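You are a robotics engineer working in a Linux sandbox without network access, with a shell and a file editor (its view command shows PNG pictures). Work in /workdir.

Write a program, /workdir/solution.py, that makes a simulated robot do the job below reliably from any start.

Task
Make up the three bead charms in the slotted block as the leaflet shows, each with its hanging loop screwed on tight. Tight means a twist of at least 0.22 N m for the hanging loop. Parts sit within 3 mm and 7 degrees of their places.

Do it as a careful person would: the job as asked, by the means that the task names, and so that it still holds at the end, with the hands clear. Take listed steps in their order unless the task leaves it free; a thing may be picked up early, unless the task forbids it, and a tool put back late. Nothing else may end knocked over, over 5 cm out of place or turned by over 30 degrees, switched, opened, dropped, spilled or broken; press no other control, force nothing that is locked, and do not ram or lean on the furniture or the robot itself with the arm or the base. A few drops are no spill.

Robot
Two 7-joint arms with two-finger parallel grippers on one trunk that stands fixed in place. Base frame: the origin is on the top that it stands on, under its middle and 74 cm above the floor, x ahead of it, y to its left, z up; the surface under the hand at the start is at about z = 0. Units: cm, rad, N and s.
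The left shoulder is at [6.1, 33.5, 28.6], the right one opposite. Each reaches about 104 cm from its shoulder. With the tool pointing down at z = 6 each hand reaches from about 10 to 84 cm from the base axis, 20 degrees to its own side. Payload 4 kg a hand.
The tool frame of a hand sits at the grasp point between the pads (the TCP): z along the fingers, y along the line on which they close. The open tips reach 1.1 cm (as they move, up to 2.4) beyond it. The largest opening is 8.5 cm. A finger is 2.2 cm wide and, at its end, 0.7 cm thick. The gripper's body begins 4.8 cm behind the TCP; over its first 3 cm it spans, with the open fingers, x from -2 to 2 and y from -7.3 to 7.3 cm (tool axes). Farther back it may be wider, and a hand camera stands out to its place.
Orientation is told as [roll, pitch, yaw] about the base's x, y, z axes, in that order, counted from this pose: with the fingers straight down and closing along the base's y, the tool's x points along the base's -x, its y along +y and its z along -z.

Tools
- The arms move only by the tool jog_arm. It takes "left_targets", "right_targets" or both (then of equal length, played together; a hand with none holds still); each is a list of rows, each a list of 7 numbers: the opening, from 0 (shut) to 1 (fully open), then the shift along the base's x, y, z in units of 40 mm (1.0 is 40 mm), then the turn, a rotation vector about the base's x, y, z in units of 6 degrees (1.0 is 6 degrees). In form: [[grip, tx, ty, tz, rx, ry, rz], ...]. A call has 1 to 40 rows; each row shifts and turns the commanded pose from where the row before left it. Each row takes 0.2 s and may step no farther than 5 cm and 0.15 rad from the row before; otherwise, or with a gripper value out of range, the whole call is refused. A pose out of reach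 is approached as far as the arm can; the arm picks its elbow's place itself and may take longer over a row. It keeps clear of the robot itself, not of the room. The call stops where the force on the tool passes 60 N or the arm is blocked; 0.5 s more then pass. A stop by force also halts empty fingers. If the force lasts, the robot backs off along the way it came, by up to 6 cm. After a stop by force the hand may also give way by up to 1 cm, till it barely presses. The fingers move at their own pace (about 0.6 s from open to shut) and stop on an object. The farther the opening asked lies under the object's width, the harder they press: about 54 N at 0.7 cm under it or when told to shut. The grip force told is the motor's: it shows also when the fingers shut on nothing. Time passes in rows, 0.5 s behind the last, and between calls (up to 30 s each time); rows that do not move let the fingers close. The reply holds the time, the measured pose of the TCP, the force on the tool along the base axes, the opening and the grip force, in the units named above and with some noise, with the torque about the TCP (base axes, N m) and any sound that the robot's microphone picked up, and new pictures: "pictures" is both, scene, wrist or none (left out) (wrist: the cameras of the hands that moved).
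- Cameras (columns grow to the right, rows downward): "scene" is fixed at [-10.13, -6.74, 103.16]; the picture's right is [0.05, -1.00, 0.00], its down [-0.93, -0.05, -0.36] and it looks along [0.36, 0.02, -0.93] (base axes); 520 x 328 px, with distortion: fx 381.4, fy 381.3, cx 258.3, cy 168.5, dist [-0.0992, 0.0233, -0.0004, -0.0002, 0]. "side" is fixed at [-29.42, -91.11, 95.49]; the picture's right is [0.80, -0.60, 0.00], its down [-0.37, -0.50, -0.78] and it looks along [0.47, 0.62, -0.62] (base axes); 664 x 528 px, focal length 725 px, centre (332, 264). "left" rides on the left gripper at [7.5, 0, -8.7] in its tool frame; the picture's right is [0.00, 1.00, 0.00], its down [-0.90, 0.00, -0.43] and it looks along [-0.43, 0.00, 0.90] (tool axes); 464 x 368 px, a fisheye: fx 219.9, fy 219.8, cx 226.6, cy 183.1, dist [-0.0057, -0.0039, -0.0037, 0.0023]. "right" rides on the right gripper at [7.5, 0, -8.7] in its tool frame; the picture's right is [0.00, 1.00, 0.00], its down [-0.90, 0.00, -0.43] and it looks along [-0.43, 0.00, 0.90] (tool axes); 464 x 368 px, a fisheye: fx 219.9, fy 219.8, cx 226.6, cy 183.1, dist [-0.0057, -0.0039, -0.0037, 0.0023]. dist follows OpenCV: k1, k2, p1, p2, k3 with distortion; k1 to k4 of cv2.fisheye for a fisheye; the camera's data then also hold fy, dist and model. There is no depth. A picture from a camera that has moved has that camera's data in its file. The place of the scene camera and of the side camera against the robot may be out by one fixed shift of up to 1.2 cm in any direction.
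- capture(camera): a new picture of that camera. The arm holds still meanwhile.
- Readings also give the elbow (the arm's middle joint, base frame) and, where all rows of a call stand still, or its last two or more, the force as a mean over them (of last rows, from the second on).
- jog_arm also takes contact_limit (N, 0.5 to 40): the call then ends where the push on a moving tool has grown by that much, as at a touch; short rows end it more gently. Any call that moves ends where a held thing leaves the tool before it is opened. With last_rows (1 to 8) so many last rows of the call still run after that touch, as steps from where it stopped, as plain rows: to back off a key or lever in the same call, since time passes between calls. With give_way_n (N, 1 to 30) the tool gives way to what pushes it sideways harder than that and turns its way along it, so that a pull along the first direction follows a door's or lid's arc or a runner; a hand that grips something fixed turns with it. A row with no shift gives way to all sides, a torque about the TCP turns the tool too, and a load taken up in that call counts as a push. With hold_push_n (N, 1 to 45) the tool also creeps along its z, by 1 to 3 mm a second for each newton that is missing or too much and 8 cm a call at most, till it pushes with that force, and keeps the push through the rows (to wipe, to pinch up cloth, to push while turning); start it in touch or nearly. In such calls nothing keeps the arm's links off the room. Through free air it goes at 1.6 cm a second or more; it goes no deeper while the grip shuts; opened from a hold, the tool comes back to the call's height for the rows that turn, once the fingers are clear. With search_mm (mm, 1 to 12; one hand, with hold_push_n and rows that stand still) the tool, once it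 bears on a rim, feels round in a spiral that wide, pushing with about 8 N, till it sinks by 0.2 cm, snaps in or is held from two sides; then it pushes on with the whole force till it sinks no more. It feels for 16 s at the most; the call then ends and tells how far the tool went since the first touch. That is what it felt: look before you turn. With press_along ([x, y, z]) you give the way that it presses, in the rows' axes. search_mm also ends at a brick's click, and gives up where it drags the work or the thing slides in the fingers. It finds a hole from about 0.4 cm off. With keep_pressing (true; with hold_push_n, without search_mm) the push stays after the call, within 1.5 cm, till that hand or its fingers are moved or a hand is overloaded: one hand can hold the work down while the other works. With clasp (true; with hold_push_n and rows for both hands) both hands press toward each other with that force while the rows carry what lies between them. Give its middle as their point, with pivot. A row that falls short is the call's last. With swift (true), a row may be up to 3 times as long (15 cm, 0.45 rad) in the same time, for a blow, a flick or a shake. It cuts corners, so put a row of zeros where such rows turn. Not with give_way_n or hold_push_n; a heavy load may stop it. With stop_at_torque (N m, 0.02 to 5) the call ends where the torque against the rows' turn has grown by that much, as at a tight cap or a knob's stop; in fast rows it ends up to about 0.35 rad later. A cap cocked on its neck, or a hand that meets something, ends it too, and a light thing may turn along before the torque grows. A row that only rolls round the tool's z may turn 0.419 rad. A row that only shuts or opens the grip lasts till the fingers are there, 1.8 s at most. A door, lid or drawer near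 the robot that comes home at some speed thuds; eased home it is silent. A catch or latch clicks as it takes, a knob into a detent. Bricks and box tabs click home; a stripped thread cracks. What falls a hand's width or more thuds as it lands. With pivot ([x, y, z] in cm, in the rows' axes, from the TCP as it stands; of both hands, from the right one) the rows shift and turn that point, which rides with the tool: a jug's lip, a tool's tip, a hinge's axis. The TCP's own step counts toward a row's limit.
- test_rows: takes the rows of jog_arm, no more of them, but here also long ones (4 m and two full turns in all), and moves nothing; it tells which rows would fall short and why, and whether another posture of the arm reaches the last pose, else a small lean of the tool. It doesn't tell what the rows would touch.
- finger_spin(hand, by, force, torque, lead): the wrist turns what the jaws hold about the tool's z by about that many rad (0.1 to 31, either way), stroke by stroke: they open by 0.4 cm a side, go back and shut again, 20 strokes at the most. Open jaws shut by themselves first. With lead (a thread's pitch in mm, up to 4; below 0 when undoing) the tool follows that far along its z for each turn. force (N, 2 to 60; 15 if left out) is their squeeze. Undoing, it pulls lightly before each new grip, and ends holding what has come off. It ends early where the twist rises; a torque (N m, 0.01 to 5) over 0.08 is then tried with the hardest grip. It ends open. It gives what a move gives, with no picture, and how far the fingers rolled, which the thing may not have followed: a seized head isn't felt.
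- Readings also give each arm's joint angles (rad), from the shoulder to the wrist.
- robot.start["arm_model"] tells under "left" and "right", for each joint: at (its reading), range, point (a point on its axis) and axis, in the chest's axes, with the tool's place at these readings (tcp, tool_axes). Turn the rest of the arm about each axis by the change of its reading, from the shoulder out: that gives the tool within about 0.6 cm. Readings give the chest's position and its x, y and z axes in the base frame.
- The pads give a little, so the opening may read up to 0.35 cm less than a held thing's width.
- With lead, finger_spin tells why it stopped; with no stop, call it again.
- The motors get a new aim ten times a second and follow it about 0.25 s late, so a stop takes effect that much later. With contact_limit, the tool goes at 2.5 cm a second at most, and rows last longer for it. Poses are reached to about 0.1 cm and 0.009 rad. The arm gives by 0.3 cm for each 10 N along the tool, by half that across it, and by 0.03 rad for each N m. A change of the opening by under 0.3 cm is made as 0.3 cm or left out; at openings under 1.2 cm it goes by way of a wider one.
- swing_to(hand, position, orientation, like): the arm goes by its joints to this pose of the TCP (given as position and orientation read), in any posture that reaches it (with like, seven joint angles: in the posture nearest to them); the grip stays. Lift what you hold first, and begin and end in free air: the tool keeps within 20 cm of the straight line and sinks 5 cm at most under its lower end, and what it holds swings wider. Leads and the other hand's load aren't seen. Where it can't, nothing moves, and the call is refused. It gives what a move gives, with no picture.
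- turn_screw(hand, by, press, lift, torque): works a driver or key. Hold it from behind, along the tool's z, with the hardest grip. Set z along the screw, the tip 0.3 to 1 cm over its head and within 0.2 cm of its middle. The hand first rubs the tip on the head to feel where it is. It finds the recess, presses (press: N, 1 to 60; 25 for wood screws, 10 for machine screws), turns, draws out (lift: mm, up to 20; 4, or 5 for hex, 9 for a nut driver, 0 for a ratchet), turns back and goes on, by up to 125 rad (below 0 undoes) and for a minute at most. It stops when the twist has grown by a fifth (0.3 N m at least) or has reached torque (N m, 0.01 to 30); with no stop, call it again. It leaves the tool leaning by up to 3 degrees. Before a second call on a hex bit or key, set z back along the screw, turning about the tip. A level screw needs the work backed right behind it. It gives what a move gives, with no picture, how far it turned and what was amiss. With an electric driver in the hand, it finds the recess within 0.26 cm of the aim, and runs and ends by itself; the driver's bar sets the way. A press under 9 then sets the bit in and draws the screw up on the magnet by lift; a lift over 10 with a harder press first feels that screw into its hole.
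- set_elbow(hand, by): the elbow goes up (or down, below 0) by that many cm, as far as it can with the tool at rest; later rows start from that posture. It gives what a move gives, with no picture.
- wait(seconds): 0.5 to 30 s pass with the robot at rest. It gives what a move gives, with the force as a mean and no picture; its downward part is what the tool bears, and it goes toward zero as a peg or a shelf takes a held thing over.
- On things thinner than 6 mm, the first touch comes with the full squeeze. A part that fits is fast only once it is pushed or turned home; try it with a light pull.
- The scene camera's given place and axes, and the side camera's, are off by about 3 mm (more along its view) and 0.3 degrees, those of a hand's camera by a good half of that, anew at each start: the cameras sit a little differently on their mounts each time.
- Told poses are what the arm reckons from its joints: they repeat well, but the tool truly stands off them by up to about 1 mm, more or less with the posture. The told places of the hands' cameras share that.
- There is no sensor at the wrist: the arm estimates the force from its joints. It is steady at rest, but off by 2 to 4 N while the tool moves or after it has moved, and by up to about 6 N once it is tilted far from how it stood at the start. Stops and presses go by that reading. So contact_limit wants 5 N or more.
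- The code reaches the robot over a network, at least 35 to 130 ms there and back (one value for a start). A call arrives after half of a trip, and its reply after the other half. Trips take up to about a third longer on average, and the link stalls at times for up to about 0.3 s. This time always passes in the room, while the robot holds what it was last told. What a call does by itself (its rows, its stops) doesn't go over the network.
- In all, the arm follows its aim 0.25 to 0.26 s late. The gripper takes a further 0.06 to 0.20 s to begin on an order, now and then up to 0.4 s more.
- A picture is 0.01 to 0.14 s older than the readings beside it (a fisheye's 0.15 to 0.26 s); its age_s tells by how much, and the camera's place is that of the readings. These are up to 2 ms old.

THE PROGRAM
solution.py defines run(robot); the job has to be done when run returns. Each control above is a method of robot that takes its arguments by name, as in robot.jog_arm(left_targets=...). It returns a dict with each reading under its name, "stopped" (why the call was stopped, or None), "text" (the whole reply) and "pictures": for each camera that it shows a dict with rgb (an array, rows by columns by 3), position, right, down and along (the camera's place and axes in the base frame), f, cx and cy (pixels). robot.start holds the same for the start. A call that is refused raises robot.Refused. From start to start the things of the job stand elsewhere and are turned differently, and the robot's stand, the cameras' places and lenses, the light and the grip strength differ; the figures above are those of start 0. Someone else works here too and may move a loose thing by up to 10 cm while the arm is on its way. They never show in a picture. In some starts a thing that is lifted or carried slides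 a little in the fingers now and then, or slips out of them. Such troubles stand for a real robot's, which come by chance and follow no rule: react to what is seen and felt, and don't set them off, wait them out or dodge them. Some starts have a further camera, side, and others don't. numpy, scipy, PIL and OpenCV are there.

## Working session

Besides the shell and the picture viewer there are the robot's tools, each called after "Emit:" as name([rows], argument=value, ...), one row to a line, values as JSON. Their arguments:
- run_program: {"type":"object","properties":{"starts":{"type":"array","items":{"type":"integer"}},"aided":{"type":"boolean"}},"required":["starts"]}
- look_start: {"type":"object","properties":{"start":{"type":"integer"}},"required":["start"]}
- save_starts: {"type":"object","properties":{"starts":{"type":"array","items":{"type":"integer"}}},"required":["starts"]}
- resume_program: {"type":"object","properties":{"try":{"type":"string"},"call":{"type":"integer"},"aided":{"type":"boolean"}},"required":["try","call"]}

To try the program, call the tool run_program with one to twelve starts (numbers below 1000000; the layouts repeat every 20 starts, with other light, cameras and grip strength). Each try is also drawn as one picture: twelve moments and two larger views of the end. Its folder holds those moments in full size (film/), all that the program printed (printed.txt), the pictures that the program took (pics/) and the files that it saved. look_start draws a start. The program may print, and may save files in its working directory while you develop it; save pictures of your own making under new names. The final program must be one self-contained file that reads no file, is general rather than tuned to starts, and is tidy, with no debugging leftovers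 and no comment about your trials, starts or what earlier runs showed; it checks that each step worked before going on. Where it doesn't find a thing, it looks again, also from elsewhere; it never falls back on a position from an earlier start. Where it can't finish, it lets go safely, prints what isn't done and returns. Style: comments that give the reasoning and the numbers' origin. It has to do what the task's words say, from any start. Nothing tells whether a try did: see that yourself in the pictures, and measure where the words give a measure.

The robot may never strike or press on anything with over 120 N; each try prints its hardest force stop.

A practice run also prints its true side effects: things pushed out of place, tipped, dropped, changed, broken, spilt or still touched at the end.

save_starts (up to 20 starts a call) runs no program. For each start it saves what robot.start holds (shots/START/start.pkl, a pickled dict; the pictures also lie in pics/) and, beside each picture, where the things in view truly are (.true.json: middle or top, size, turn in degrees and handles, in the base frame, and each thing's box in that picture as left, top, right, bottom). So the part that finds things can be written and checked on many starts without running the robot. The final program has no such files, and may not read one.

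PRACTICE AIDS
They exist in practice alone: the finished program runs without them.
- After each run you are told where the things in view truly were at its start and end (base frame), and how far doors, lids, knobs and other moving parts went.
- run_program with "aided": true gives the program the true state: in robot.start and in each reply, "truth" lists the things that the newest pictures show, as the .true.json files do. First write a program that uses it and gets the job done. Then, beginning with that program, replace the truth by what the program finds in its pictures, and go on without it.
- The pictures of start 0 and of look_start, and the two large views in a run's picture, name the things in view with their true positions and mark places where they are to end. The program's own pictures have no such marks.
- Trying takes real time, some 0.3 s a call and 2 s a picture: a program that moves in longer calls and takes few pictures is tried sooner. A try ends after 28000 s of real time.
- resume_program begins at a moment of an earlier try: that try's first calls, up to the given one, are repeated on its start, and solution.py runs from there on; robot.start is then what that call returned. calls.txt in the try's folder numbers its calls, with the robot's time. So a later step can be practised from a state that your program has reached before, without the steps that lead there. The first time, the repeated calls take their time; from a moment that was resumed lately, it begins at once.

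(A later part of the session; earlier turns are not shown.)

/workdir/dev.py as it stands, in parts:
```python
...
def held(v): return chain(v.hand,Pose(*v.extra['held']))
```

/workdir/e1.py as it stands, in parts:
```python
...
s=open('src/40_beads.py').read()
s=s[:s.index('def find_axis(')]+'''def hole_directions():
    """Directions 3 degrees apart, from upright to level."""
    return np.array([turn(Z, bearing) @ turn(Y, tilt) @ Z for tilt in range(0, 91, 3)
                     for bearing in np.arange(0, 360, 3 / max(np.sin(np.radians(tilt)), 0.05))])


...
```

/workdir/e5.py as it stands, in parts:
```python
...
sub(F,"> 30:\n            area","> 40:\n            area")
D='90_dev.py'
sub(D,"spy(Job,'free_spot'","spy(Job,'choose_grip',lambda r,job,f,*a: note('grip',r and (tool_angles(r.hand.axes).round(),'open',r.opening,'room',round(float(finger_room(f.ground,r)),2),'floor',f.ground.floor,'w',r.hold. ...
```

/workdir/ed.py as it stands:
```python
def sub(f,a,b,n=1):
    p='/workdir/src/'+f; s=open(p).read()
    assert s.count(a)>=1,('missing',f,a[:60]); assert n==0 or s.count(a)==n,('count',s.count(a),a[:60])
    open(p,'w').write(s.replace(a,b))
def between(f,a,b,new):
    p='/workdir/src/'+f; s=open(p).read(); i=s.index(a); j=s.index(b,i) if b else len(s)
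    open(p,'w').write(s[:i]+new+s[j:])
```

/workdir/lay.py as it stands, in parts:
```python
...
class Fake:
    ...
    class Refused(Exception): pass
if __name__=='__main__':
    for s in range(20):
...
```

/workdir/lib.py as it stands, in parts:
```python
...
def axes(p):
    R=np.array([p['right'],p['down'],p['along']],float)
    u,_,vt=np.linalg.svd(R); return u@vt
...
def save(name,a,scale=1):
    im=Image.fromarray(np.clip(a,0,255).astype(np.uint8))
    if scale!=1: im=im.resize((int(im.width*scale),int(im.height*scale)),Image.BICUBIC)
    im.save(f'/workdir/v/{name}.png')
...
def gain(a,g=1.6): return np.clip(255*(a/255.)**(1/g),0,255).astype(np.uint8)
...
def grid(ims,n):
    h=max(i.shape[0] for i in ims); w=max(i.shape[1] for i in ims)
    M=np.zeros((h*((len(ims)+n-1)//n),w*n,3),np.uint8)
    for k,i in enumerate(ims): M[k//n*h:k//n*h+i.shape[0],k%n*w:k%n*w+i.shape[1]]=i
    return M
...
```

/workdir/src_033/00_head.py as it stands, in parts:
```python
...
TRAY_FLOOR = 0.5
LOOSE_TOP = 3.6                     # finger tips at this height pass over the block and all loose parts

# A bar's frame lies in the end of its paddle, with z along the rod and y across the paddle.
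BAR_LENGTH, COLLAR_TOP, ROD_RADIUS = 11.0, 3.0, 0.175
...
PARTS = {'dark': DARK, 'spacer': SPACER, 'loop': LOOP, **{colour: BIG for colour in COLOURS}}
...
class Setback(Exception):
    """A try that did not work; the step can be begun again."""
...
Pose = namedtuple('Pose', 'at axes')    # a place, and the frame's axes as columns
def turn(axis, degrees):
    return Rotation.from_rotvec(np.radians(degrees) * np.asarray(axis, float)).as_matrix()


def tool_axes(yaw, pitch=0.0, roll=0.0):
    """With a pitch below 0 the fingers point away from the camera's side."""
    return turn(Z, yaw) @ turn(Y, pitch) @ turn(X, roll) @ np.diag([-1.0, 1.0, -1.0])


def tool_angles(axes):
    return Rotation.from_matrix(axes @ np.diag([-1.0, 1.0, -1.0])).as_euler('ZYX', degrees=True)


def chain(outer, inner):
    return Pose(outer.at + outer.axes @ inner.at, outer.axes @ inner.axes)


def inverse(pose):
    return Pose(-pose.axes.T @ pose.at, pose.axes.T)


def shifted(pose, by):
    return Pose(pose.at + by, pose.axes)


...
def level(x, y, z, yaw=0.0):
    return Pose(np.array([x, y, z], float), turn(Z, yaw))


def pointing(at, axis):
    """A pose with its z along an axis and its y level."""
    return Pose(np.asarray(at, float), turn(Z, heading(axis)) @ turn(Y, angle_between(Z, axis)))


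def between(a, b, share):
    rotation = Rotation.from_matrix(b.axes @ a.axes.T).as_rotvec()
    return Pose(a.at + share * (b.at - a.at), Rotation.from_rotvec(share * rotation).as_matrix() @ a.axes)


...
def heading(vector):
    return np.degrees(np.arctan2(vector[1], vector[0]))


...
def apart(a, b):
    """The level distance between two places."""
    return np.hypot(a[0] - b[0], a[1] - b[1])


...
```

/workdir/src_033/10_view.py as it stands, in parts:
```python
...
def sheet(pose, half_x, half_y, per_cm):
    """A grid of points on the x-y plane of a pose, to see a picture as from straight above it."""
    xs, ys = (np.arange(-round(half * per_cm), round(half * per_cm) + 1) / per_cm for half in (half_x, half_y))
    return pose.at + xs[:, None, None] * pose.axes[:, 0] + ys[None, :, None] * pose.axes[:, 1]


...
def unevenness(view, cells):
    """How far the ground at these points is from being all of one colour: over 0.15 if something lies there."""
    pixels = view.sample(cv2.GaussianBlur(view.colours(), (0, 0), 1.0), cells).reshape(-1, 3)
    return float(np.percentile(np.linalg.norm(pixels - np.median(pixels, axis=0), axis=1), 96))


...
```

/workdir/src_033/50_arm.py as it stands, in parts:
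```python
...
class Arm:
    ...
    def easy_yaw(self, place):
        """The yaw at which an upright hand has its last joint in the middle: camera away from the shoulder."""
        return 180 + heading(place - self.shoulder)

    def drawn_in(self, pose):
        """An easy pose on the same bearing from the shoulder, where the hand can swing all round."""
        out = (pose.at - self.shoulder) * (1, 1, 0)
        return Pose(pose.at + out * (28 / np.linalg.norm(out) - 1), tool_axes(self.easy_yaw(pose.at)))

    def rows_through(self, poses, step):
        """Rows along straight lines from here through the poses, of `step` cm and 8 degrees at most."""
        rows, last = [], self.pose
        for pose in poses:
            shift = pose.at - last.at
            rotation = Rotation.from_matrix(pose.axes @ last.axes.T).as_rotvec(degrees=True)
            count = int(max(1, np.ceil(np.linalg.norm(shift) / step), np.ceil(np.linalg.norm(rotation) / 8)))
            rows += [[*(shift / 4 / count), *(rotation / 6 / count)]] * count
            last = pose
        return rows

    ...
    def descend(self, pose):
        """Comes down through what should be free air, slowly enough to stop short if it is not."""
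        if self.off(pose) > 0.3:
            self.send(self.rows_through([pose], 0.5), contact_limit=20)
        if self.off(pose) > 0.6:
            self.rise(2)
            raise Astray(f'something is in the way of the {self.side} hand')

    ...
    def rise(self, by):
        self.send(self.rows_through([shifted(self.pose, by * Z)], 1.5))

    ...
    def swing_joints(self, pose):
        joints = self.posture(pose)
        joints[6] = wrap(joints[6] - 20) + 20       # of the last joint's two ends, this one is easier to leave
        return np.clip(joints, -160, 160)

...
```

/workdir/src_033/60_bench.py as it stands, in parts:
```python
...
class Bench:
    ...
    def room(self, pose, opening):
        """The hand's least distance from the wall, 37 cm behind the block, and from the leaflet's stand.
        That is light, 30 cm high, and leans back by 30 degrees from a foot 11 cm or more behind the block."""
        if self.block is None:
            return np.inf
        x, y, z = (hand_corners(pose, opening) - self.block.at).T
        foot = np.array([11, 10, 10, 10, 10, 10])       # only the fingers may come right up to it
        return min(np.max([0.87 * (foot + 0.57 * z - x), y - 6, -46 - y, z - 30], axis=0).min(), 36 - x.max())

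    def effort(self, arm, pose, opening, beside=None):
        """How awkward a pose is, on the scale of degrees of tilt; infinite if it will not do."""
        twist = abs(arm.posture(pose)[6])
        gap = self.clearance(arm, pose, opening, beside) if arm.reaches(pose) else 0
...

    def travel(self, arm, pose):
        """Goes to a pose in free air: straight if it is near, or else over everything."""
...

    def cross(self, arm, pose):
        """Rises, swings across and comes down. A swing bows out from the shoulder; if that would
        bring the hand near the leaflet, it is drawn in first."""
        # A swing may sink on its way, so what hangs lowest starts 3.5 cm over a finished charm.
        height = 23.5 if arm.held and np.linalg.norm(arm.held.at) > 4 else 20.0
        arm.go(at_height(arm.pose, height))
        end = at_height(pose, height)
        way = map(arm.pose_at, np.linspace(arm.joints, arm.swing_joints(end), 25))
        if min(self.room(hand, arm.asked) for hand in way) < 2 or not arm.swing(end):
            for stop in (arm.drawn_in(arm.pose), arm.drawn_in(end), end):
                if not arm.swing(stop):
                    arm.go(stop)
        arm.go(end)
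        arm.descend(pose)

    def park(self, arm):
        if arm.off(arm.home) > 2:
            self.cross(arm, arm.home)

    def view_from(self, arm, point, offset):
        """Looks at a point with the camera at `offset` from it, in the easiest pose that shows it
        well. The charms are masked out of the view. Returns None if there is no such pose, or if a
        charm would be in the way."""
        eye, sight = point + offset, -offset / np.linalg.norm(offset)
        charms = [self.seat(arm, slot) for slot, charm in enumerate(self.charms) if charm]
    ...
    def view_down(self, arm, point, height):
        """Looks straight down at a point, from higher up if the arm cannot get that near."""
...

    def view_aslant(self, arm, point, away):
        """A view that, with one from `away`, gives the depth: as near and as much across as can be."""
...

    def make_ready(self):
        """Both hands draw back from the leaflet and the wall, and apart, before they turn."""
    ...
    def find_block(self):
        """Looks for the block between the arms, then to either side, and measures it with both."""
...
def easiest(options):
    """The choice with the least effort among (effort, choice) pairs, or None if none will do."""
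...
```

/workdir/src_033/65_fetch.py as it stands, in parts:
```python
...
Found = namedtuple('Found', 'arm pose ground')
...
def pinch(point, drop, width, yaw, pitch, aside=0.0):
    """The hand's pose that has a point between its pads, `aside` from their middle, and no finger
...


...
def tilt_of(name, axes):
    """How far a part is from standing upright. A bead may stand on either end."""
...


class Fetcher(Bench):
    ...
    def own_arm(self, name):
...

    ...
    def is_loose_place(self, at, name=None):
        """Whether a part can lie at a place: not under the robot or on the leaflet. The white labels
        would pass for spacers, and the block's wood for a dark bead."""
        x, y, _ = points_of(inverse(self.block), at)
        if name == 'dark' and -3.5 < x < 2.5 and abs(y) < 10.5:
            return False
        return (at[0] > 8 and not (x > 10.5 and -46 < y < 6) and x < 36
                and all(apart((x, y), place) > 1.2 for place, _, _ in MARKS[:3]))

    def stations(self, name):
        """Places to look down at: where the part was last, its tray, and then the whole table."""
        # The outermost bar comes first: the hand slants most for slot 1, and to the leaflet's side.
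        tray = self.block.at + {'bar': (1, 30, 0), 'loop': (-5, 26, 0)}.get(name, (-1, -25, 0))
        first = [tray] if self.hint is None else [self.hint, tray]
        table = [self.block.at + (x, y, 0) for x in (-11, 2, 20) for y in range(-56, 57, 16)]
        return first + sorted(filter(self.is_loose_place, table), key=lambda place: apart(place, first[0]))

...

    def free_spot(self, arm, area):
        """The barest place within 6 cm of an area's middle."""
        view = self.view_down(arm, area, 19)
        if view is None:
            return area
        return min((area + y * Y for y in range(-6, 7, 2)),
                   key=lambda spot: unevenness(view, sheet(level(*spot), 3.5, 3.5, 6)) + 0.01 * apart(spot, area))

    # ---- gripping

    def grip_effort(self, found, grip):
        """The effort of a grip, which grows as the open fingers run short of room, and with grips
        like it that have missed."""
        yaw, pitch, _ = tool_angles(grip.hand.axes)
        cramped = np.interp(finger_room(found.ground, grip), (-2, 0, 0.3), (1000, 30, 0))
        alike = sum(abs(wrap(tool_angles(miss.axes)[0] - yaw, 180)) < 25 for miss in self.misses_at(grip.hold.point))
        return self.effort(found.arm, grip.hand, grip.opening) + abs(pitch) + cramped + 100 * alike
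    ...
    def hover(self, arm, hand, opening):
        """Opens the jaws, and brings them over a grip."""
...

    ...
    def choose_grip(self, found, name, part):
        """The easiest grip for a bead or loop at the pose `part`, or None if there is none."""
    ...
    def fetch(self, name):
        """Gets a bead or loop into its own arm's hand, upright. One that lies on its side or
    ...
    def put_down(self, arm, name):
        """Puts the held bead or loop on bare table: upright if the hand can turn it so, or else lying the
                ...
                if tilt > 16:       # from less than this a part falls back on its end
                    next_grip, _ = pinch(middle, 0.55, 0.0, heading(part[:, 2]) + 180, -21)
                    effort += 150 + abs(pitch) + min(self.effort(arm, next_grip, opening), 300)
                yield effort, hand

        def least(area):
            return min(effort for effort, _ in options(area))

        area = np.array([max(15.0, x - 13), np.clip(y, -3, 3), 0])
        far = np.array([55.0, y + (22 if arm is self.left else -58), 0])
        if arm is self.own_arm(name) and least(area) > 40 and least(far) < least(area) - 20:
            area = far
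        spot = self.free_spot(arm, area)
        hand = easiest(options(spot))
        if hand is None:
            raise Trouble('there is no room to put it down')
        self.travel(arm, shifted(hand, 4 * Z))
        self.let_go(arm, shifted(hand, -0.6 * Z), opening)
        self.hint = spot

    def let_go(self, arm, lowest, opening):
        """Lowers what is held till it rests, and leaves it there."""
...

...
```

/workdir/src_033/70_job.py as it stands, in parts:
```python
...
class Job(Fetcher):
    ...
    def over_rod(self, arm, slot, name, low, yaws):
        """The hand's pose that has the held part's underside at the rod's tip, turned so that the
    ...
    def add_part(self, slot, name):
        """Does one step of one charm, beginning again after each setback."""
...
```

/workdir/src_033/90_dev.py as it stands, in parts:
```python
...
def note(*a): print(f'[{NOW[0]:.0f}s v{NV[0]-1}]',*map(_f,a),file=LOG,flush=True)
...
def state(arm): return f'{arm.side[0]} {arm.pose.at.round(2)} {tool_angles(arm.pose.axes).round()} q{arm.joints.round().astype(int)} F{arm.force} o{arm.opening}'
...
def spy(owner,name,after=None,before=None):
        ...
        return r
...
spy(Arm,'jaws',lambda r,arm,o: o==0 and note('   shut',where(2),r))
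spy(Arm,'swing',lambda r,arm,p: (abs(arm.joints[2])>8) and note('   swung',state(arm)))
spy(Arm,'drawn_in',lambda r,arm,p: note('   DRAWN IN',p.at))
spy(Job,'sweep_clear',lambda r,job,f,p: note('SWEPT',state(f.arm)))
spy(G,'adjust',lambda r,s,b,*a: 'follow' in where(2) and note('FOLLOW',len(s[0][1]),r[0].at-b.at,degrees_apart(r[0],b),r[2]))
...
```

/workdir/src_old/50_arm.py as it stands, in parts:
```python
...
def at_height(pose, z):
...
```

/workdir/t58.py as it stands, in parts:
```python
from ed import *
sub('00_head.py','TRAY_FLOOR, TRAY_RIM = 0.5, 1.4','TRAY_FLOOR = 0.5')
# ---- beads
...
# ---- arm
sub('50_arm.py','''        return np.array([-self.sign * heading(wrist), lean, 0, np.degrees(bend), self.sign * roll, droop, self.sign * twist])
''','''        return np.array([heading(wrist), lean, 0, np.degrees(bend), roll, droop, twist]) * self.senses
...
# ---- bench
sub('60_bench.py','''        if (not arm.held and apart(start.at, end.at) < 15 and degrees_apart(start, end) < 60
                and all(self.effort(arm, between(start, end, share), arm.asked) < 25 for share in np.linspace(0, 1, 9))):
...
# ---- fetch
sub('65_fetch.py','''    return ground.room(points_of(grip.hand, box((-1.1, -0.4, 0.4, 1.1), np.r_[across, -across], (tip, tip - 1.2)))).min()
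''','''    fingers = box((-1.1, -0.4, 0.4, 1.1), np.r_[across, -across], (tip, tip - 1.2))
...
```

View /workdir/v/a.png

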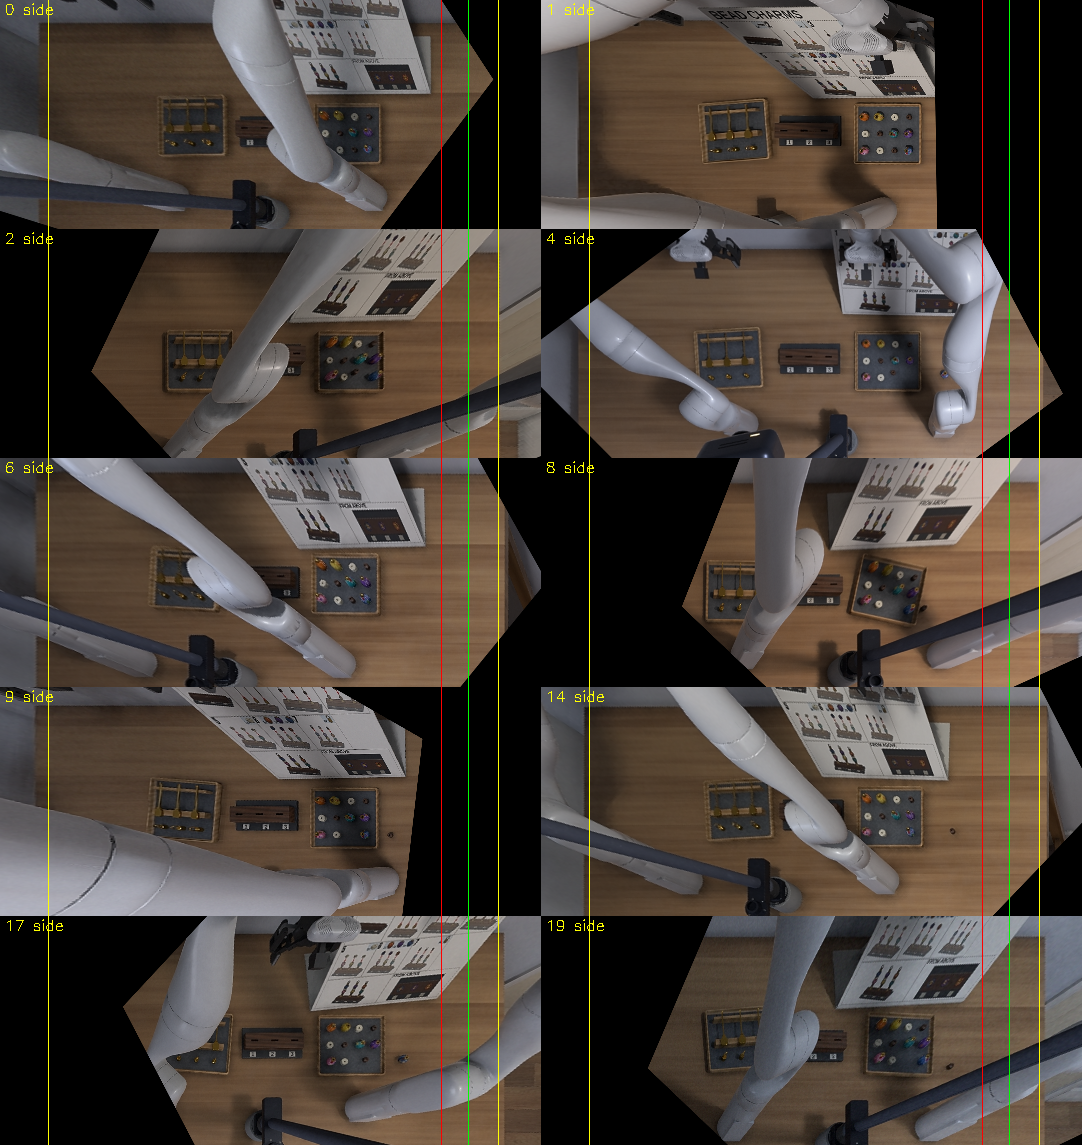

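```bash
cd /workdir; python3 - <<'E'
from ed import *
sub('00_head.py',"""LOOSE_TOP = 3.6                     # finger tips at this height pass over the block and all loose parts
""","""LOOSE_TOP = 3.6                     # finger tips at this height pass over the block and all loose parts
LEAFLET_Y = (-57, 6)                # the leaflet, 42 cm wide, stands somewhere in this span; the table ends at -77
""")
sub('60_bench.py',"""        return min(np.max([0.87 * (foot + 0.57 * z - x), y - 6, -46 - y, z - 30], axis=0).min(), 36 - x.max())
""","""        gaps = 0.87 * (foot + 0.57 * z - x), LEAFLET_Y[0] - y, y - LEAFLET_Y[1], z - 30
        return min(np.max(gaps, axis=0).min(), 36 - x.max())
""")
sub('65_fetch.py',"not (x > 10.5 and -46 < y < 6)","not (x > 10.5 and LEAFLET_Y[0] < y < LEAFLET_Y[1])")
between('65_fetch.py',"    def free_spot(","    # ---- gripping",'''    def free_spot(self, arm, area, spread):
        """The barest place within `spread`, a vector, to either side of an area's middle."""
        view = self.view_down(arm, area, 19)
        if view is None:
            return area
        return min(np.linspace(area - spread, area + spread, 7),
                   key=lambda spot: unevenness(view, sheet(level(*spot), 3.5, 3.5, 6)) + 0.01 * apart(spot, area))

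''')
sub('65_fetch.py',"""        area = np.array([max(15.0, x - 13), np.clip(y, -3, 3), 0])
        far = np.array([55.0, y + (22 if arm is self.left else -58), 0])
        if arm is self.own_arm(name) and least(area) > 40 and least(far) < least(area) - 20:
            area = far
        spot = self.free_spot(arm, area)
""","""        area, spread = np.array([max(15.0, x - 13), np.clip(y, -3, 3), 0]), 6 * Y
        far = np.array([54.0, y + (LEAFLET_Y[1] + 16 if arm is self.left else LEAFLET_Y[0] - 10), 0])
        if arm is self.own_arm(name) and least(area) > 40 and least(far) < least(area) - 20:
            area, spread = far, 3 * X
        spot = self.free_spot(arm, area, spread)
""")
E
cat > t66.py <<'E'
# kinematic dry run of the far put-down and the pick-up there: least room along every leg
from lay import *
import traceback
LOG=[]
def mk(bx,by):
    j=Job(Fake(0)); j.block=j.left.block=j.right.block=level(bx,by,0); j.charms=[['bar','dark','pink','spacer','blue']]*2+[['bar','dark','pink','spacer']]
    for arm in (j.left,j.right):
        def put(p,arm=arm): arm.pose=p; arm.joints=arm.swing_joints(p)
        def rec(kind,way,arm=arm):
            r=[j.room(h,arm.asked) for h in way]; k=int(np.argmin(r)); LOG.append((r[k],kind,way[k].at.round(),[f.name for f in traceback.extract_stack()[-8:-2]]))
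        def go(*poses,step=3,arm=arm,put=put,rec=rec):
            for p in poses: rec('go',[between(arm.pose,p,s) for s in np.linspace(0,1,9)]); put(p)
        def swing(p,arm=arm,put=put,rec=rec):
            rec('swing',list(map(arm.pose_at,np.linspace(arm.joints,arm.swing_joints(p),25)))); put(p); return True
        arm.go=go; arm.descend=go; arm.settle=go; arm.swing=swing; arm.feel=lambda p,go=go,**k: go(p) or True
        arm.rise=lambda by,arm=arm,go=go: go(shifted(arm.pose,by*Z))
        def jaws(o,arm=arm): arm.asked=arm.opening=o; arm.held=None; return o
        arm.jaws=jaws; arm.put=put; put(arm.home); jaws(3.5)
        arm.look=lambda: types.SimpleNamespace(hide=lambda *a:None)
    return j
class G:
    floor=0
    def room(self,p): return np.full(len(p),5.)
if __name__=='__main__':
  for side in sys.argv[1:]:
    for bx,by in ((27.7,-9),(27.7,1),(27.7,11),(32.7,6),(37.7,1)):
      for dx in (-1,1):
        j=mk(bx,by); arm=getattr(j,side); name='pink' if side=='right' else 'loop'; w=PARTS[name].width; LOG.clear()
        def fs(arm,area,spread): j.view_down(arm,area,19); return area+dx*spread
        j.free_spot=fs
        for yaw in (180,90,270):
            hand,_=pinch(np.array([bx-1,by+25*arm.sign,0.7]),0.55,w,yaw,-21); arm.put(shifted(hand,4*Z)); arm.asked=0; arm.opening=w
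            arm.held=chain(inverse(hand),pointing((bx-1,by+25*arm.sign,0.7),turn(Z,yaw)@-X))
            if min(tilt_of(name,tool_axes(0,p)@arm.held.axes) for p in j.RESTS)>50: arm.held=chain(inverse(hand),pointing((bx-1,by+25*arm.sign,0.7),turn(Z,yaw)@X))
            j.put_down(arm,name); rest=tool_angles(arm.pose.axes).round(); s=j.hint
            ok=[bool(j.view_down(arm,s,h)) for h in (24,15)]
            if side=='left': ok.append(bool(j.view_aslant(arm,s,s)))
            part=level(*s[:2],PARTS[name].height/2); g=j.choose_grip(Found(arm,part,G()),name,part)
            j.hover(arm,g.hand,g.opening); arm.go(g.hand); arm.held=chain(inverse(g.hand),part); arm.rise(4)
            j.travel(arm,shifted(j.over_rod(arm,2,name,8,range(0,360,10)),2*Z))
        bad=sorted(LOG,key=lambda l:l[0])[:2]
        print(side,bx,by,s,rest,ok,*[(round(b[0],1),b[1],b[2].tolist(),'/'.join(b[3][-3:])) for b in bad])
E
time python3 t66.py right left
```

```text
right 27.7 -9 [ 51. -76.   0.] [-135.   54.    0.] [True, True] (np.float64(0.9), 'swing', [45.0, -70.0, 22.0], '<module>/travel/cross') (np.float64(0.9), 'swing', [45.0, -70.0, 22.0], '<module>/travel/cross')
right 27.7 -9 [ 57. -76.   0.] [-150.   54.    0.] [True, True] (np.float64(-1.4), 'swing', [51.0, -69.0, 20.0], 'view_from/travel/cross') (np.float64(-1.4), 'swing', [51.0, -69.0, 20.0], 'view_from/travel/cross')
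right 27.7 1 [ 51. -66.   0.] [165.  54.   0.] [True, True] (np.float64(-1.9), 'swing', [51.0, -56.0, 22.0], 'view_from/travel/cross') (np.float64(-1.9), 'swing', [51.0, -56.0, 22.0], 'view_from/travel/cross')
right 27.7 1 [ 57. -66.   0.] [165.  54.   0.] [True, True] (np.float64(-5.3), 'swing', [55.0, -52.0, 22.0], 'put_down/travel/cross') (np.float64(-5.3), 'swing', [55.0, -52.0, 22.0], 'put_down/travel/cross')
right 27.7 11 [ 51. -56.   0.] [-105.   54.   -0.] [True, True] (np.float64(1.5), 'swing', [49.0, -55.0, 20.0], '<module>/travel/cross') (np.float64(1.5), 'swing', [49.0, -55.0, 20.0], '<module>/travel/cross')
right 27.7 11 [ 57. -56.   0.] [165.  54.   0.] [True, True] (np.float64(0.6), 'go', [55.0, -56.0, 18.0], 'put_down/travel/cross') (np.float64(0.6), 'go', [55.0, -56.0, 6.0], 'put_down/let_go/<lambda>')
right 32.7 6 [ 51. -61.   0.] [165.  54.   0.] [True, True] (np.float64(1.0), 'go', [49.0, -61.0, 1.0], 'put_down/let_go/<lambda>') (np.float64(1.0), 'go', [49.0, -61.0, 1.0], 'put_down/let_go/<lambda>')
right 32.7 6 [ 57. -61.   0.] [165.  54.   0.] [True, True] (np.float64(0.6), 'go', [55.0, -61.0, 9.0], 'put_down/travel/cross') (np.float64(0.6), 'go', [55.0, -61.0, 6.0], 'put_down/let_go/<lambda>')
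right 37.7 1 [ 51. -66.   0.] [165.  54.   0.] [True, True] (np.float64(1.9), 'go', [49.0, -66.0, 1.0], 'put_down/let_go/<lambda>') (np.float64(1.9), 'go', [49.0, -66.0, 1.0], 'put_down/let_go/<lambda>')
right 37.7 1 [ 57. -66.   0.] [165.  54.   0.] [True, True] (np.float64(0.6), 'go', [55.0, -66.0, 2.0], 'put_down/let_go/<lambda>') (np.float64(0.6), 'go', [55.0, -66.0, 1.0], 'put_down/let_go/<lambda>')
left 27.7 -9 [51. 13.  0.] [135.  54.  -0.] [True, True, True] (np.float64(2.0), 'go', [50.0, 10.0, 7.0], '<genexpr>/view_from/travel') (np.float64(2.0), 'go', [50.0, 10.0, 7.0], '<genexpr>/view_from/travel')
left 27.7 -9 [57. 13.  0.] [165.  57.   0.] [True, True, True] (np.float64(1.4), 'swing', [51.0, 9.0, 20.0], 'hover/travel/cross') (np.float64(1.4), 'swing', [51.0, 9.0, 20.0], 'hover/travel/cross')
left 27.7 1 [15. -5.  0.] [-30.  57.   0.] [True, True, True] (np.float64(0.4), 'go', [17.0, -6.0, 1.0], 'put_down/let_go/<lambda>') (np.float64(0.4), 'go', [17.0, -6.0, 1.0], 'put_down/let_go/<lambda>')
left 27.7 1 [15.  7.  0.] [30. 57.  0.] [True, True, True] (np.float64(8.0), 'go', [17.0, 8.0, 1.0], 'put_down/let_go/<lambda>') (np.float64(8.0), 'go', [17.0, 8.0, 1.0], 'put_down/let_go/<lambda>')
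left 27.7 11 [15. -3.  0.] [-30.  57.   0.] [True, True, True] (np.float64(0.4), 'go', [17.0, -4.0, 1.0], 'put_down/let_go/<lambda>') (np.float64(0.4), 'go', [17.0, -4.0, 1.0], 'put_down/let_go/<lambda>')
left 27.7 11 [15.  9.  0.] [-45.  57.   0.] [True, True, True] (np.float64(4.2), 'go', [16.0, 8.0, 1.0], 'put_down/let_go/<lambda>') (np.float64(4.2), 'go', [16.0, 8.0, 1.0], 'put_down/let_go/<lambda>')
left 32.7 6 [51. 28.  0.] [75. 57.  0.] [True, True, True] (np.float64(4.4), 'swing', [51.0, 30.0, 20.0], 'put_down/travel/cross') (np.float64(4.4), 'go', [51.0, 30.0, 20.0], 'put_down/travel/cross')
left 32.7 6 [57. 28.  0.] [-165.   57.    0.] [True, True, True] (np.float64(0.3), 'go', [56.0, 27.0, 7.0], '<genexpr>/view_from/travel') (np.float64(0.3), 'go', [56.0, 27.0, 7.0], '<genexpr>/view_from/travel')
left 37.7 1 [51. 23.  0.] [60. 57.  0.] [True, True, True] (np.float64(1.7), 'swing', [52.0, 25.0, 20.0], 'put_down/travel/cross') (np.float64(1.7), 'go', [52.0, 25.0, 20.0], 'put_down/travel/cross')
left 37.7 1 [57. 23.  0.] [150.  57.   0.] [True, True, True] (np.float64(4.8), 'go', [57.0, 24.0, 7.0], '<genexpr>/view_from/travel') (np.float64(4.8), 'go', [57.0, 24.0, 7.0], '<genexpr>/view_from/travel')
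real	4m47.882s
user	4m47.334s
sys	0m0.096s
```

```bash
cd /workdir; diff -r src src_033 | head -60; md5sum solution.py; cat > t67.py <<'E'
import glob,numpy as np,cv2
from PIL import Image
from lib import save,grid,gain
ims=[]
for s in range(20):
    a=np.array(Image.open(f'shots/{s}/pics/000_side.png').convert('RGB')) if glob.glob(f'shots/{s}/pics/000_side.png') else np.array(Image.open(f'shots/{s}/pics/000_scene.png').convert('RGB'))
    a=np.ascontiguousarray(cv2.resize(gain(a,1.3),(332,264),interpolation=cv2.INTER_AREA)); cv2.putText(a,str(s),(4,16),0,.55,(255,255,0),2); ims.append(a)
save('a',grid(ims,5))
E
python3 t67.py
```

```text
diff -r src/00_head.py src_033/00_head.py
27d26
< LEAFLET_Y = (-57, 6)                # the leaflet, 42 cm wide, stands somewhere in this span; the table ends at -77
diff -r src/60_bench.py src_033/60_bench.py
51,52c51
<         gaps = 0.87 * (foot + 0.57 * z - x), LEAFLET_Y[0] - y, y - LEAFLET_Y[1], z - 30
<         return min(np.max(gaps, axis=0).min(), 36 - x.max())
---
>         return min(np.max([0.87 * (foot + 0.57 * z - x), y - 6, -46 - y, z - 30], axis=0).min(), 36 - x.max())
diff -r src/65_fetch.py src_033/65_fetch.py
68c68
<         return (at[0] > 8 and not (x > 10.5 and LEAFLET_Y[0] < y < LEAFLET_Y[1]) and x < 36
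---
>         return (at[0] > 8 and not (x > 10.5 and -46 < y < 6) and x < 36
177,178c177,178
<     def free_spot(self, arm, area, spread):
<         """The barest place within `spread`, a vector, to either side of an area's middle."""
---
>     def free_spot(self, arm, area):
>         """The barest place within 6 cm of an area's middle."""
182c182
<         return min(np.linspace(area - spread, area + spread, 7),
---
>         return min((area + y * Y for y in range(-6, 7, 2)),
328,329c328,329
<         area, spread = np.array([max(15.0, x - 13), np.clip(y, -3, 3), 0]), 6 * Y
<         far = np.array([54.0, y + (LEAFLET_Y[1] + 16 if arm is self.left else LEAFLET_Y[0] - 10), 0])
---
>         area = np.array([max(15.0, x - 13), np.clip(y, -3, 3), 0])
>         far = np.array([55.0, y + (22 if arm is self.left else -58), 0])
331,332c331,332
<             area, spread = far, 3 * X
<         spot = self.free_spot(arm, area, spread)
---
>             area = far
>         spot = self.free_spot(arm, area)
cde413f9022343870ea7d8d21a168a3c  solution.py
```

View /workdir/v/a.png

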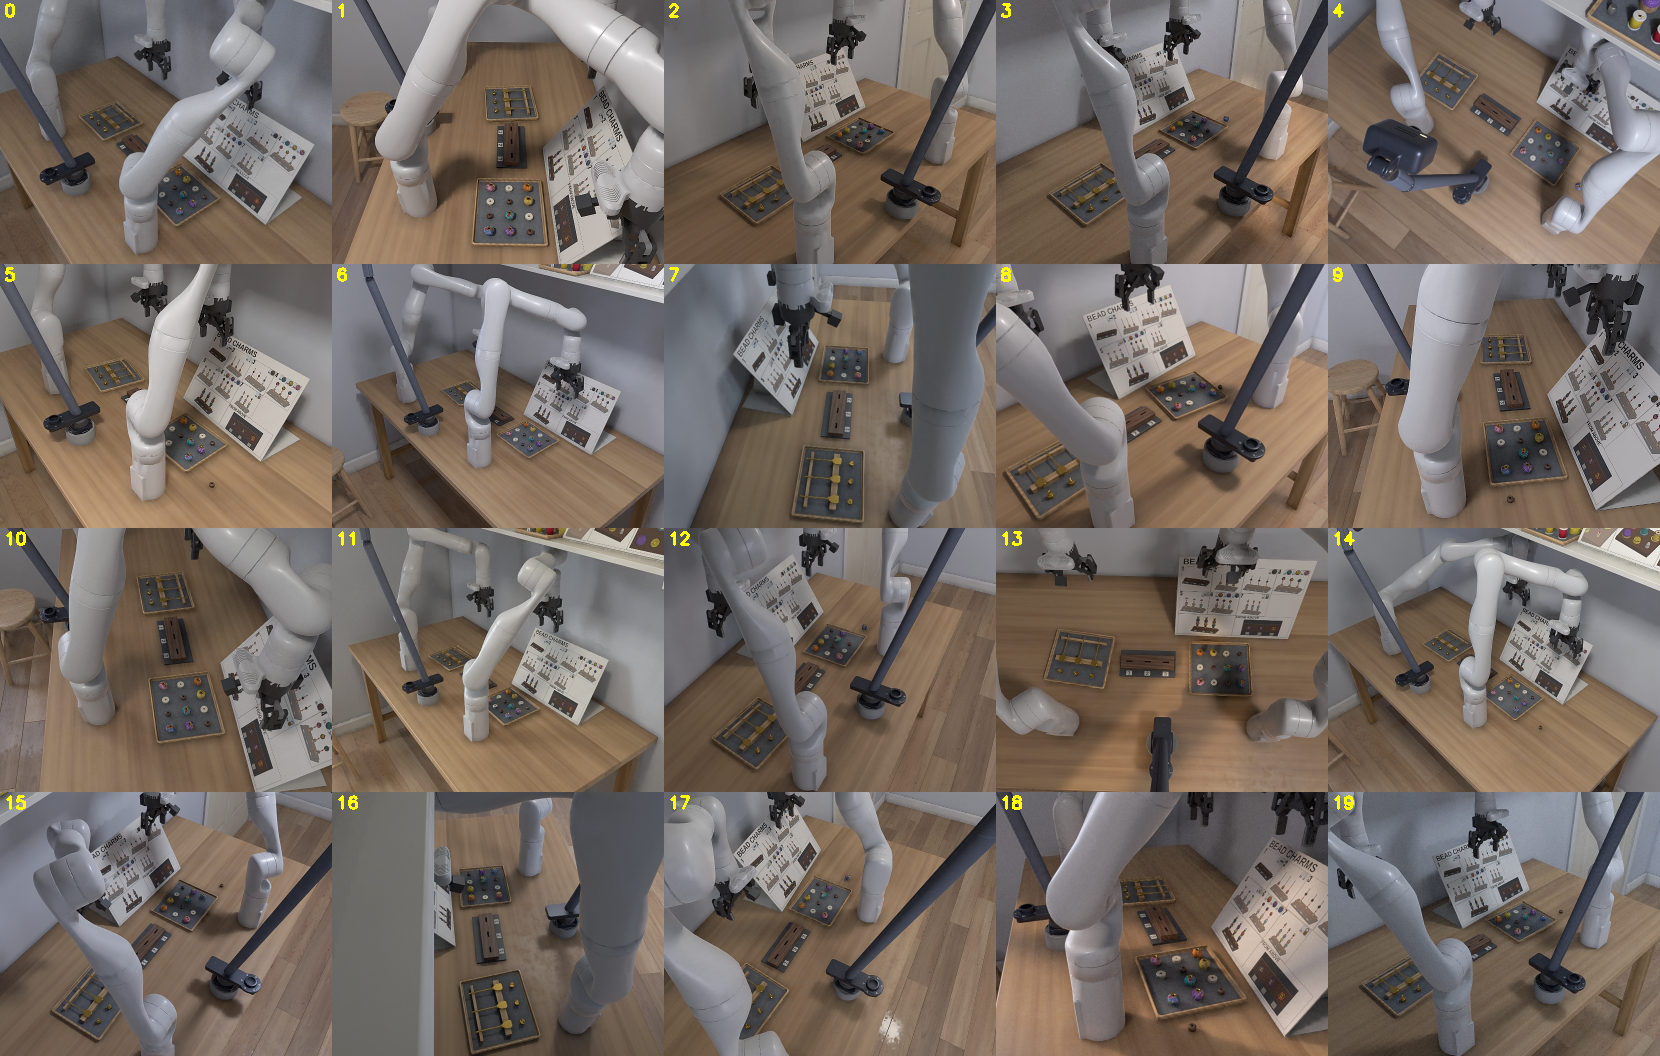

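```bash
cd /workdir; python3 - <<'E'
from ed import *
between('60_bench.py',"    def cross(","    def park(",'''    def cross(self, arm, pose):
        """Rises, swings across and comes down. A swing bows out from the shoulder; if that would
        bring the hand near the leaflet, it is drawn in first, and out to the side if need be."""
        # A swing may sink on its way, so what hangs lowest starts 3.5 cm over a finished charm.
        height = 23.5 if arm.held and np.linalg.norm(arm.held.at) > 4 else 20.0
        arm.go(at_height(arm.pose, height))
        end = at_height(pose, height)

        def room_by(stops):
            """The least room on the way through these poses; more than 3 cm is no better."""
            joints = np.array([arm.joints, *map(arm.swing_joints, stops)])
            way = map(arm.pose_at, np.concatenate(np.linspace(joints[:-1], joints[1:], 25)))
            return min(3.0, *(self.room(hand, arm.asked) for hand in way))

        if room_by([end]) < 2 or not arm.swing(end):
            detours = ([arm.drawn_in(arm.pose, leaving), arm.drawn_in(end, arriving), end]
                       for leaving, arriving in itertools.product((0, 35), repeat=2))
            for stop in max(detours, key=room_by):
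                if not arm.swing(stop):
                    arm.go(stop)
        arm.go(end)
        arm.descend(pose)

''')
between('50_arm.py',"    def drawn_in(","    def rows_through(",'''    def drawn_in(self, pose, aside):
        """An easy pose where the hand can swing all round: on the same bearing from the shoulder, or
        `aside` degrees from it to the arm's own side."""
        out = turn(Z, heading(pose.at - self.shoulder) + self.sign * aside) @ X
        at = np.r_[(self.shoulder + 28 * out)[:2], pose.at[2]]
        return Pose(at, tool_axes(self.easy_yaw(at)))

''')
sub('90_dev.py',"spy(Arm,'drawn_in',lambda r,arm,p: note('   DRAWN IN',p.at))\n","")
sub('90_dev.py',"spy(Arm,'swing',lambda r,arm,p: (abs(arm.joints[2])>8) and note('   swung',state(arm)))","spy(Arm,'swing',lambda r,arm,p: note('   swung',state(arm)))")
E
sed -i 's/for bx,by in ((27.7,-9),(27.7,1),(27.7,11),(32.7,6),(37.7,1)):/for bx,by in ((27.7,-9),(27.7,-4),(27.7,1),(27.7,6),(27.7,11),(32.7,1)):/; s/for yaw in (180,90,270):/for yaw in (180,90):/; s/round(b\[0\],1)/round(float(b[0]),1)/; s/bad=sorted(LOG,key=lambda l:l\[0\])\[:2\]/bad=[min((l for l in LOG if l[1]==k),key=lambda l:l[0]) for k in ("swing","go")]/' t66.py
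(python3 t66.py right > t66r.out 2>&1 &) ; time python3 t66.py left; sleep 15; cat t66r.out
```

```text
left 27.7 -9 [51. 13.  0.] [135.  54.  -0.] [True, True, True] (2.7, 'swing', [51.0, 13.0, 20.0], '<module>/travel/cross') (2.0, 'go', [50.0, 10.0, 7.0], '<genexpr>/view_from/travel')
left 27.7 -9 [57. 13.  0.] [165.  57.   0.] [True, True, True] (1.4, 'swing', [51.0, 9.0, 20.0], 'hover/travel/cross') (1.4, 'go', [51.0, 9.0, 7.0], '<genexpr>/view_from/travel')
left 27.7 -4 [51. 18.  0.] [90. 57.  0.] [True, True, True] (2.7, 'swing', [51.0, 18.0, 20.0], '<module>/travel/cross') (1.7, 'go', [50.0, 15.0, 7.0], '<genexpr>/view_from/travel')
left 27.7 -4 [57. 18.  0.] [150.  57.   0.] [True, True, True] (0.7, 'swing', [51.0, 14.0, 20.0], 'hover/travel/cross') (0.7, 'go', [51.0, 14.0, 7.0], '<genexpr>/view_from/travel')
left 27.7 1 [15. -5.  0.] [-30.  57.   0.] [True, True, True] (9.7, 'swing', [17.0, -6.0, 20.0], 'put_down/travel/cross') (0.4, 'go', [17.0, -6.0, 1.0], 'put_down/let_go/<lambda>')
left 27.7 1 [15.  7.  0.] [30. 57.  0.] [True, True, True] (11.6, 'swing', [15.0, 9.0, 19.0], 'put_down/travel/cross') (8.0, 'go', [17.0, 8.0, 1.0], 'put_down/let_go/<lambda>')
left 27.7 6 [15. -3.  0.] [-45.  57.   0.] [True, True, True] (11.2, 'swing', [27.0, 28.0, 20.0], 'view_from/travel/cross') (4.2, 'go', [16.0, -4.0, 1.0], 'put_down/let_go/<lambda>')
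left 27.7 6 [15.  9.  0.] [45. 57.  0.] [True, True, True] (11.2, 'swing', [27.0, 28.0, 20.0], 'view_from/travel/cross') (9.4, 'go', [16.0, 10.0, 1.0], 'put_down/let_go/<lambda>')
left 27.7 11 [15. -3.  0.] [-30.  57.   0.] [True, True, True] (9.7, 'swing', [17.0, -4.0, 20.0], 'put_down/travel/cross') (0.4, 'go', [17.0, -4.0, 1.0], 'put_down/let_go/<lambda>')
left 27.7 11 [15.  9.  0.] [-45.  57.   0.] [True, True, True] (10.2, 'swing', [28.0, 28.0, 20.0], 'view_from/travel/cross') (4.2, 'go', [16.0, 8.0, 1.0], 'put_down/let_go/<lambda>')
left 32.7 1 [51. 23.  0.] [75. 57.  0.] [True, True, True] (4.4, 'swing', [51.0, 25.0, 20.0], 'put_down/travel/cross') (4.4, 'go', [51.0, 25.0, 20.0], 'put_down/travel/cross')
left 32.7 1 [57. 23.  0.] [150.  57.   0.] [True, True, True] (1.7, 'swing', [57.0, 23.0, 20.0], '<module>/travel/cross') (0.4, 'go', [56.0, 21.0, 7.0], '<genexpr>/view_from/travel')
right 27.7 -9 [ 51. -76.   0.] [-135.   54.    0.] [True, True] (2.7, 'swing', [47.0, -76.0, 20.0], 'put_down/travel/cross') (2.4, 'go', [46.0, -76.0, 7.0], '<module>/hover/travel')
right 27.7 -9 [ 57. -76.   0.] [-150.   54.    0.] [True, True] (2.0, 'swing', [57.0, -76.0, 20.0], 'hover/travel/cross') (2.0, 'go', [57.0, -76.0, 20.0], 'hover/travel/cross')
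right 27.7 -4 [ 51. -71.   0.] [-135.   54.    0.] [True, True] (2.7, 'swing', [47.0, -71.0, 20.0], 'view_from/travel/cross') (2.4, 'go', [46.0, -71.0, 7.0], '<module>/hover/travel')
right 27.7 -4 [ 57. -71.   0.] [-135.   54.    0.] [True, True] (2.0, 'swing', [57.0, -71.0, 20.0], 'hover/travel/cross') (2.0, 'go', [57.0, -71.0, 20.0], 'hover/travel/cross')
right 27.7 1 [ 51. -66.   0.] [165.  54.   0.] [True, True] (1.7, 'swing', [47.0, -61.0, 22.0], 'view_from/travel/cross') (0.6, 'go', [49.0, -66.0, 8.0], 'put_down/travel/cross')
right 27.7 1 [ 57. -66.   0.] [165.  54.   0.] [True, True] (-0.2, 'swing', [54.0, -63.0, 22.0], 'put_down/travel/cross') (0.6, 'go', [55.0, -66.0, 18.0], 'put_down/travel/cross')
right 27.7 6 [ 51. -61.   0.] [165.  54.   0.] [True, True] (1.0, 'swing', [48.0, -56.0, 22.0], 'view_from/travel/cross') (0.6, 'go', [49.0, -61.0, 8.0], 'put_down/travel/cross')
right 27.7 6 [ 57. -61.   0.] [165.  54.   0.] [True, True] (0.7, 'swing', [55.0, -61.0, 20.0], 'put_down/travel/cross') (0.6, 'go', [55.0, -61.0, 18.0], 'put_down/travel/cross')
right 27.7 11 [ 51. -56.   0.] [-105.   54.   -0.] [True, True] (2.6, 'swing', [51.0, -56.0, 20.0], '<module>/travel/cross') (2.4, 'go', [47.0, -56.0, 7.0], '<module>/hover/travel')
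right 27.7 11 [ 57. -56.   0.] [165.  54.   0.] [True, True] (0.7, 'swing', [55.0, -56.0, 20.0], 'put_down/travel/cross') (0.6, 'go', [55.0, -56.0, 18.0], 'put_down/travel/cross')
right 32.7 1 [ 51. -66.   0.] [165.  54.   0.] [True, True] (3.1, 'swing', [51.0, -66.0, 20.0], '<module>/travel/cross') (1.0, 'go', [49.0, -66.0, 1.0], 'put_down/let_go/<lambda>')
right 32.7 1 [ 57. -66.   0.] [165.  54.   0.] [True, True] (1.6, 'swing', [55.0, -66.0, 20.0], 'put_down/travel/cross') (0.6, 'go', [55.0, -66.0, 9.0], 'put_down/travel/cross')
real	1m50.444s
user	1m49.643s
sys	0m0.104s
```

```bash
cd /workdir; python3 - <<'E'
from ed import *
sub('65_fetch.py',"for y in range(-56, 57, 16)]","for y in range(-72, 57, 16)]")
E
cat > ex/far.py <<'E'
LIMIT[0]=2500
def _far_step(self,slot,name):
    arm=self.right; self.fetch(name)
    if not self.toppled:
        self.toppled=True
        # make put_down believe that the bead lies on its side, so that it is laid down at 57 degrees
        up=arm.pose.axes.T@Z
        arm.held=Pose(arm.held.at,tool_axes(0,57).T@np.eye(3))
        raise Setback('toppled on purpose')
    self.travel(arm,shifted(self.over_rod(arm,slot,name,8,range(0,360,10)),2*Z))
    spot=self.block.at+(-11,(slot-1)*6,0); spot[0]=max(spot[0],17)
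    hand=easiest((self.effort(arm,h,4),h) for h in (chain(level(*spot[:2],PARTS[name].height/2,y),inverse(arm.held)) for y in range(0,360,15)))
    self.travel(arm,shifted(hand,4*Z)); self.let_go(arm,shifted(hand,-0.3*Z),arm.opening+1)
def _far_run(self):
    self.make_ready(); self.find_block(); out=[]
    for slot,name in enumerate(('orange','pink','teal')):
        self.toppled=False; t=NOW[0]; n=len(EVENTS)
        try: self.add_part(slot,name); ok=''
        except Trouble as e: ok=f' FAIL {e}'
        out.append(f'{name}:{len(EVENTS)-n}/{NOW[0]-t:.0f}s{ok}')
    self.park(self.right); self.park(self.left)
    print(*out); EVENTS[:]=[e for e in EVENTS if 'leant' in e or 'force' in e or 'refused' in e]
    return []
Job.thread_bead=_far_step; Job.run=_far_run
E
./mk.sh ex/far.py
```

```text
(no output)
```

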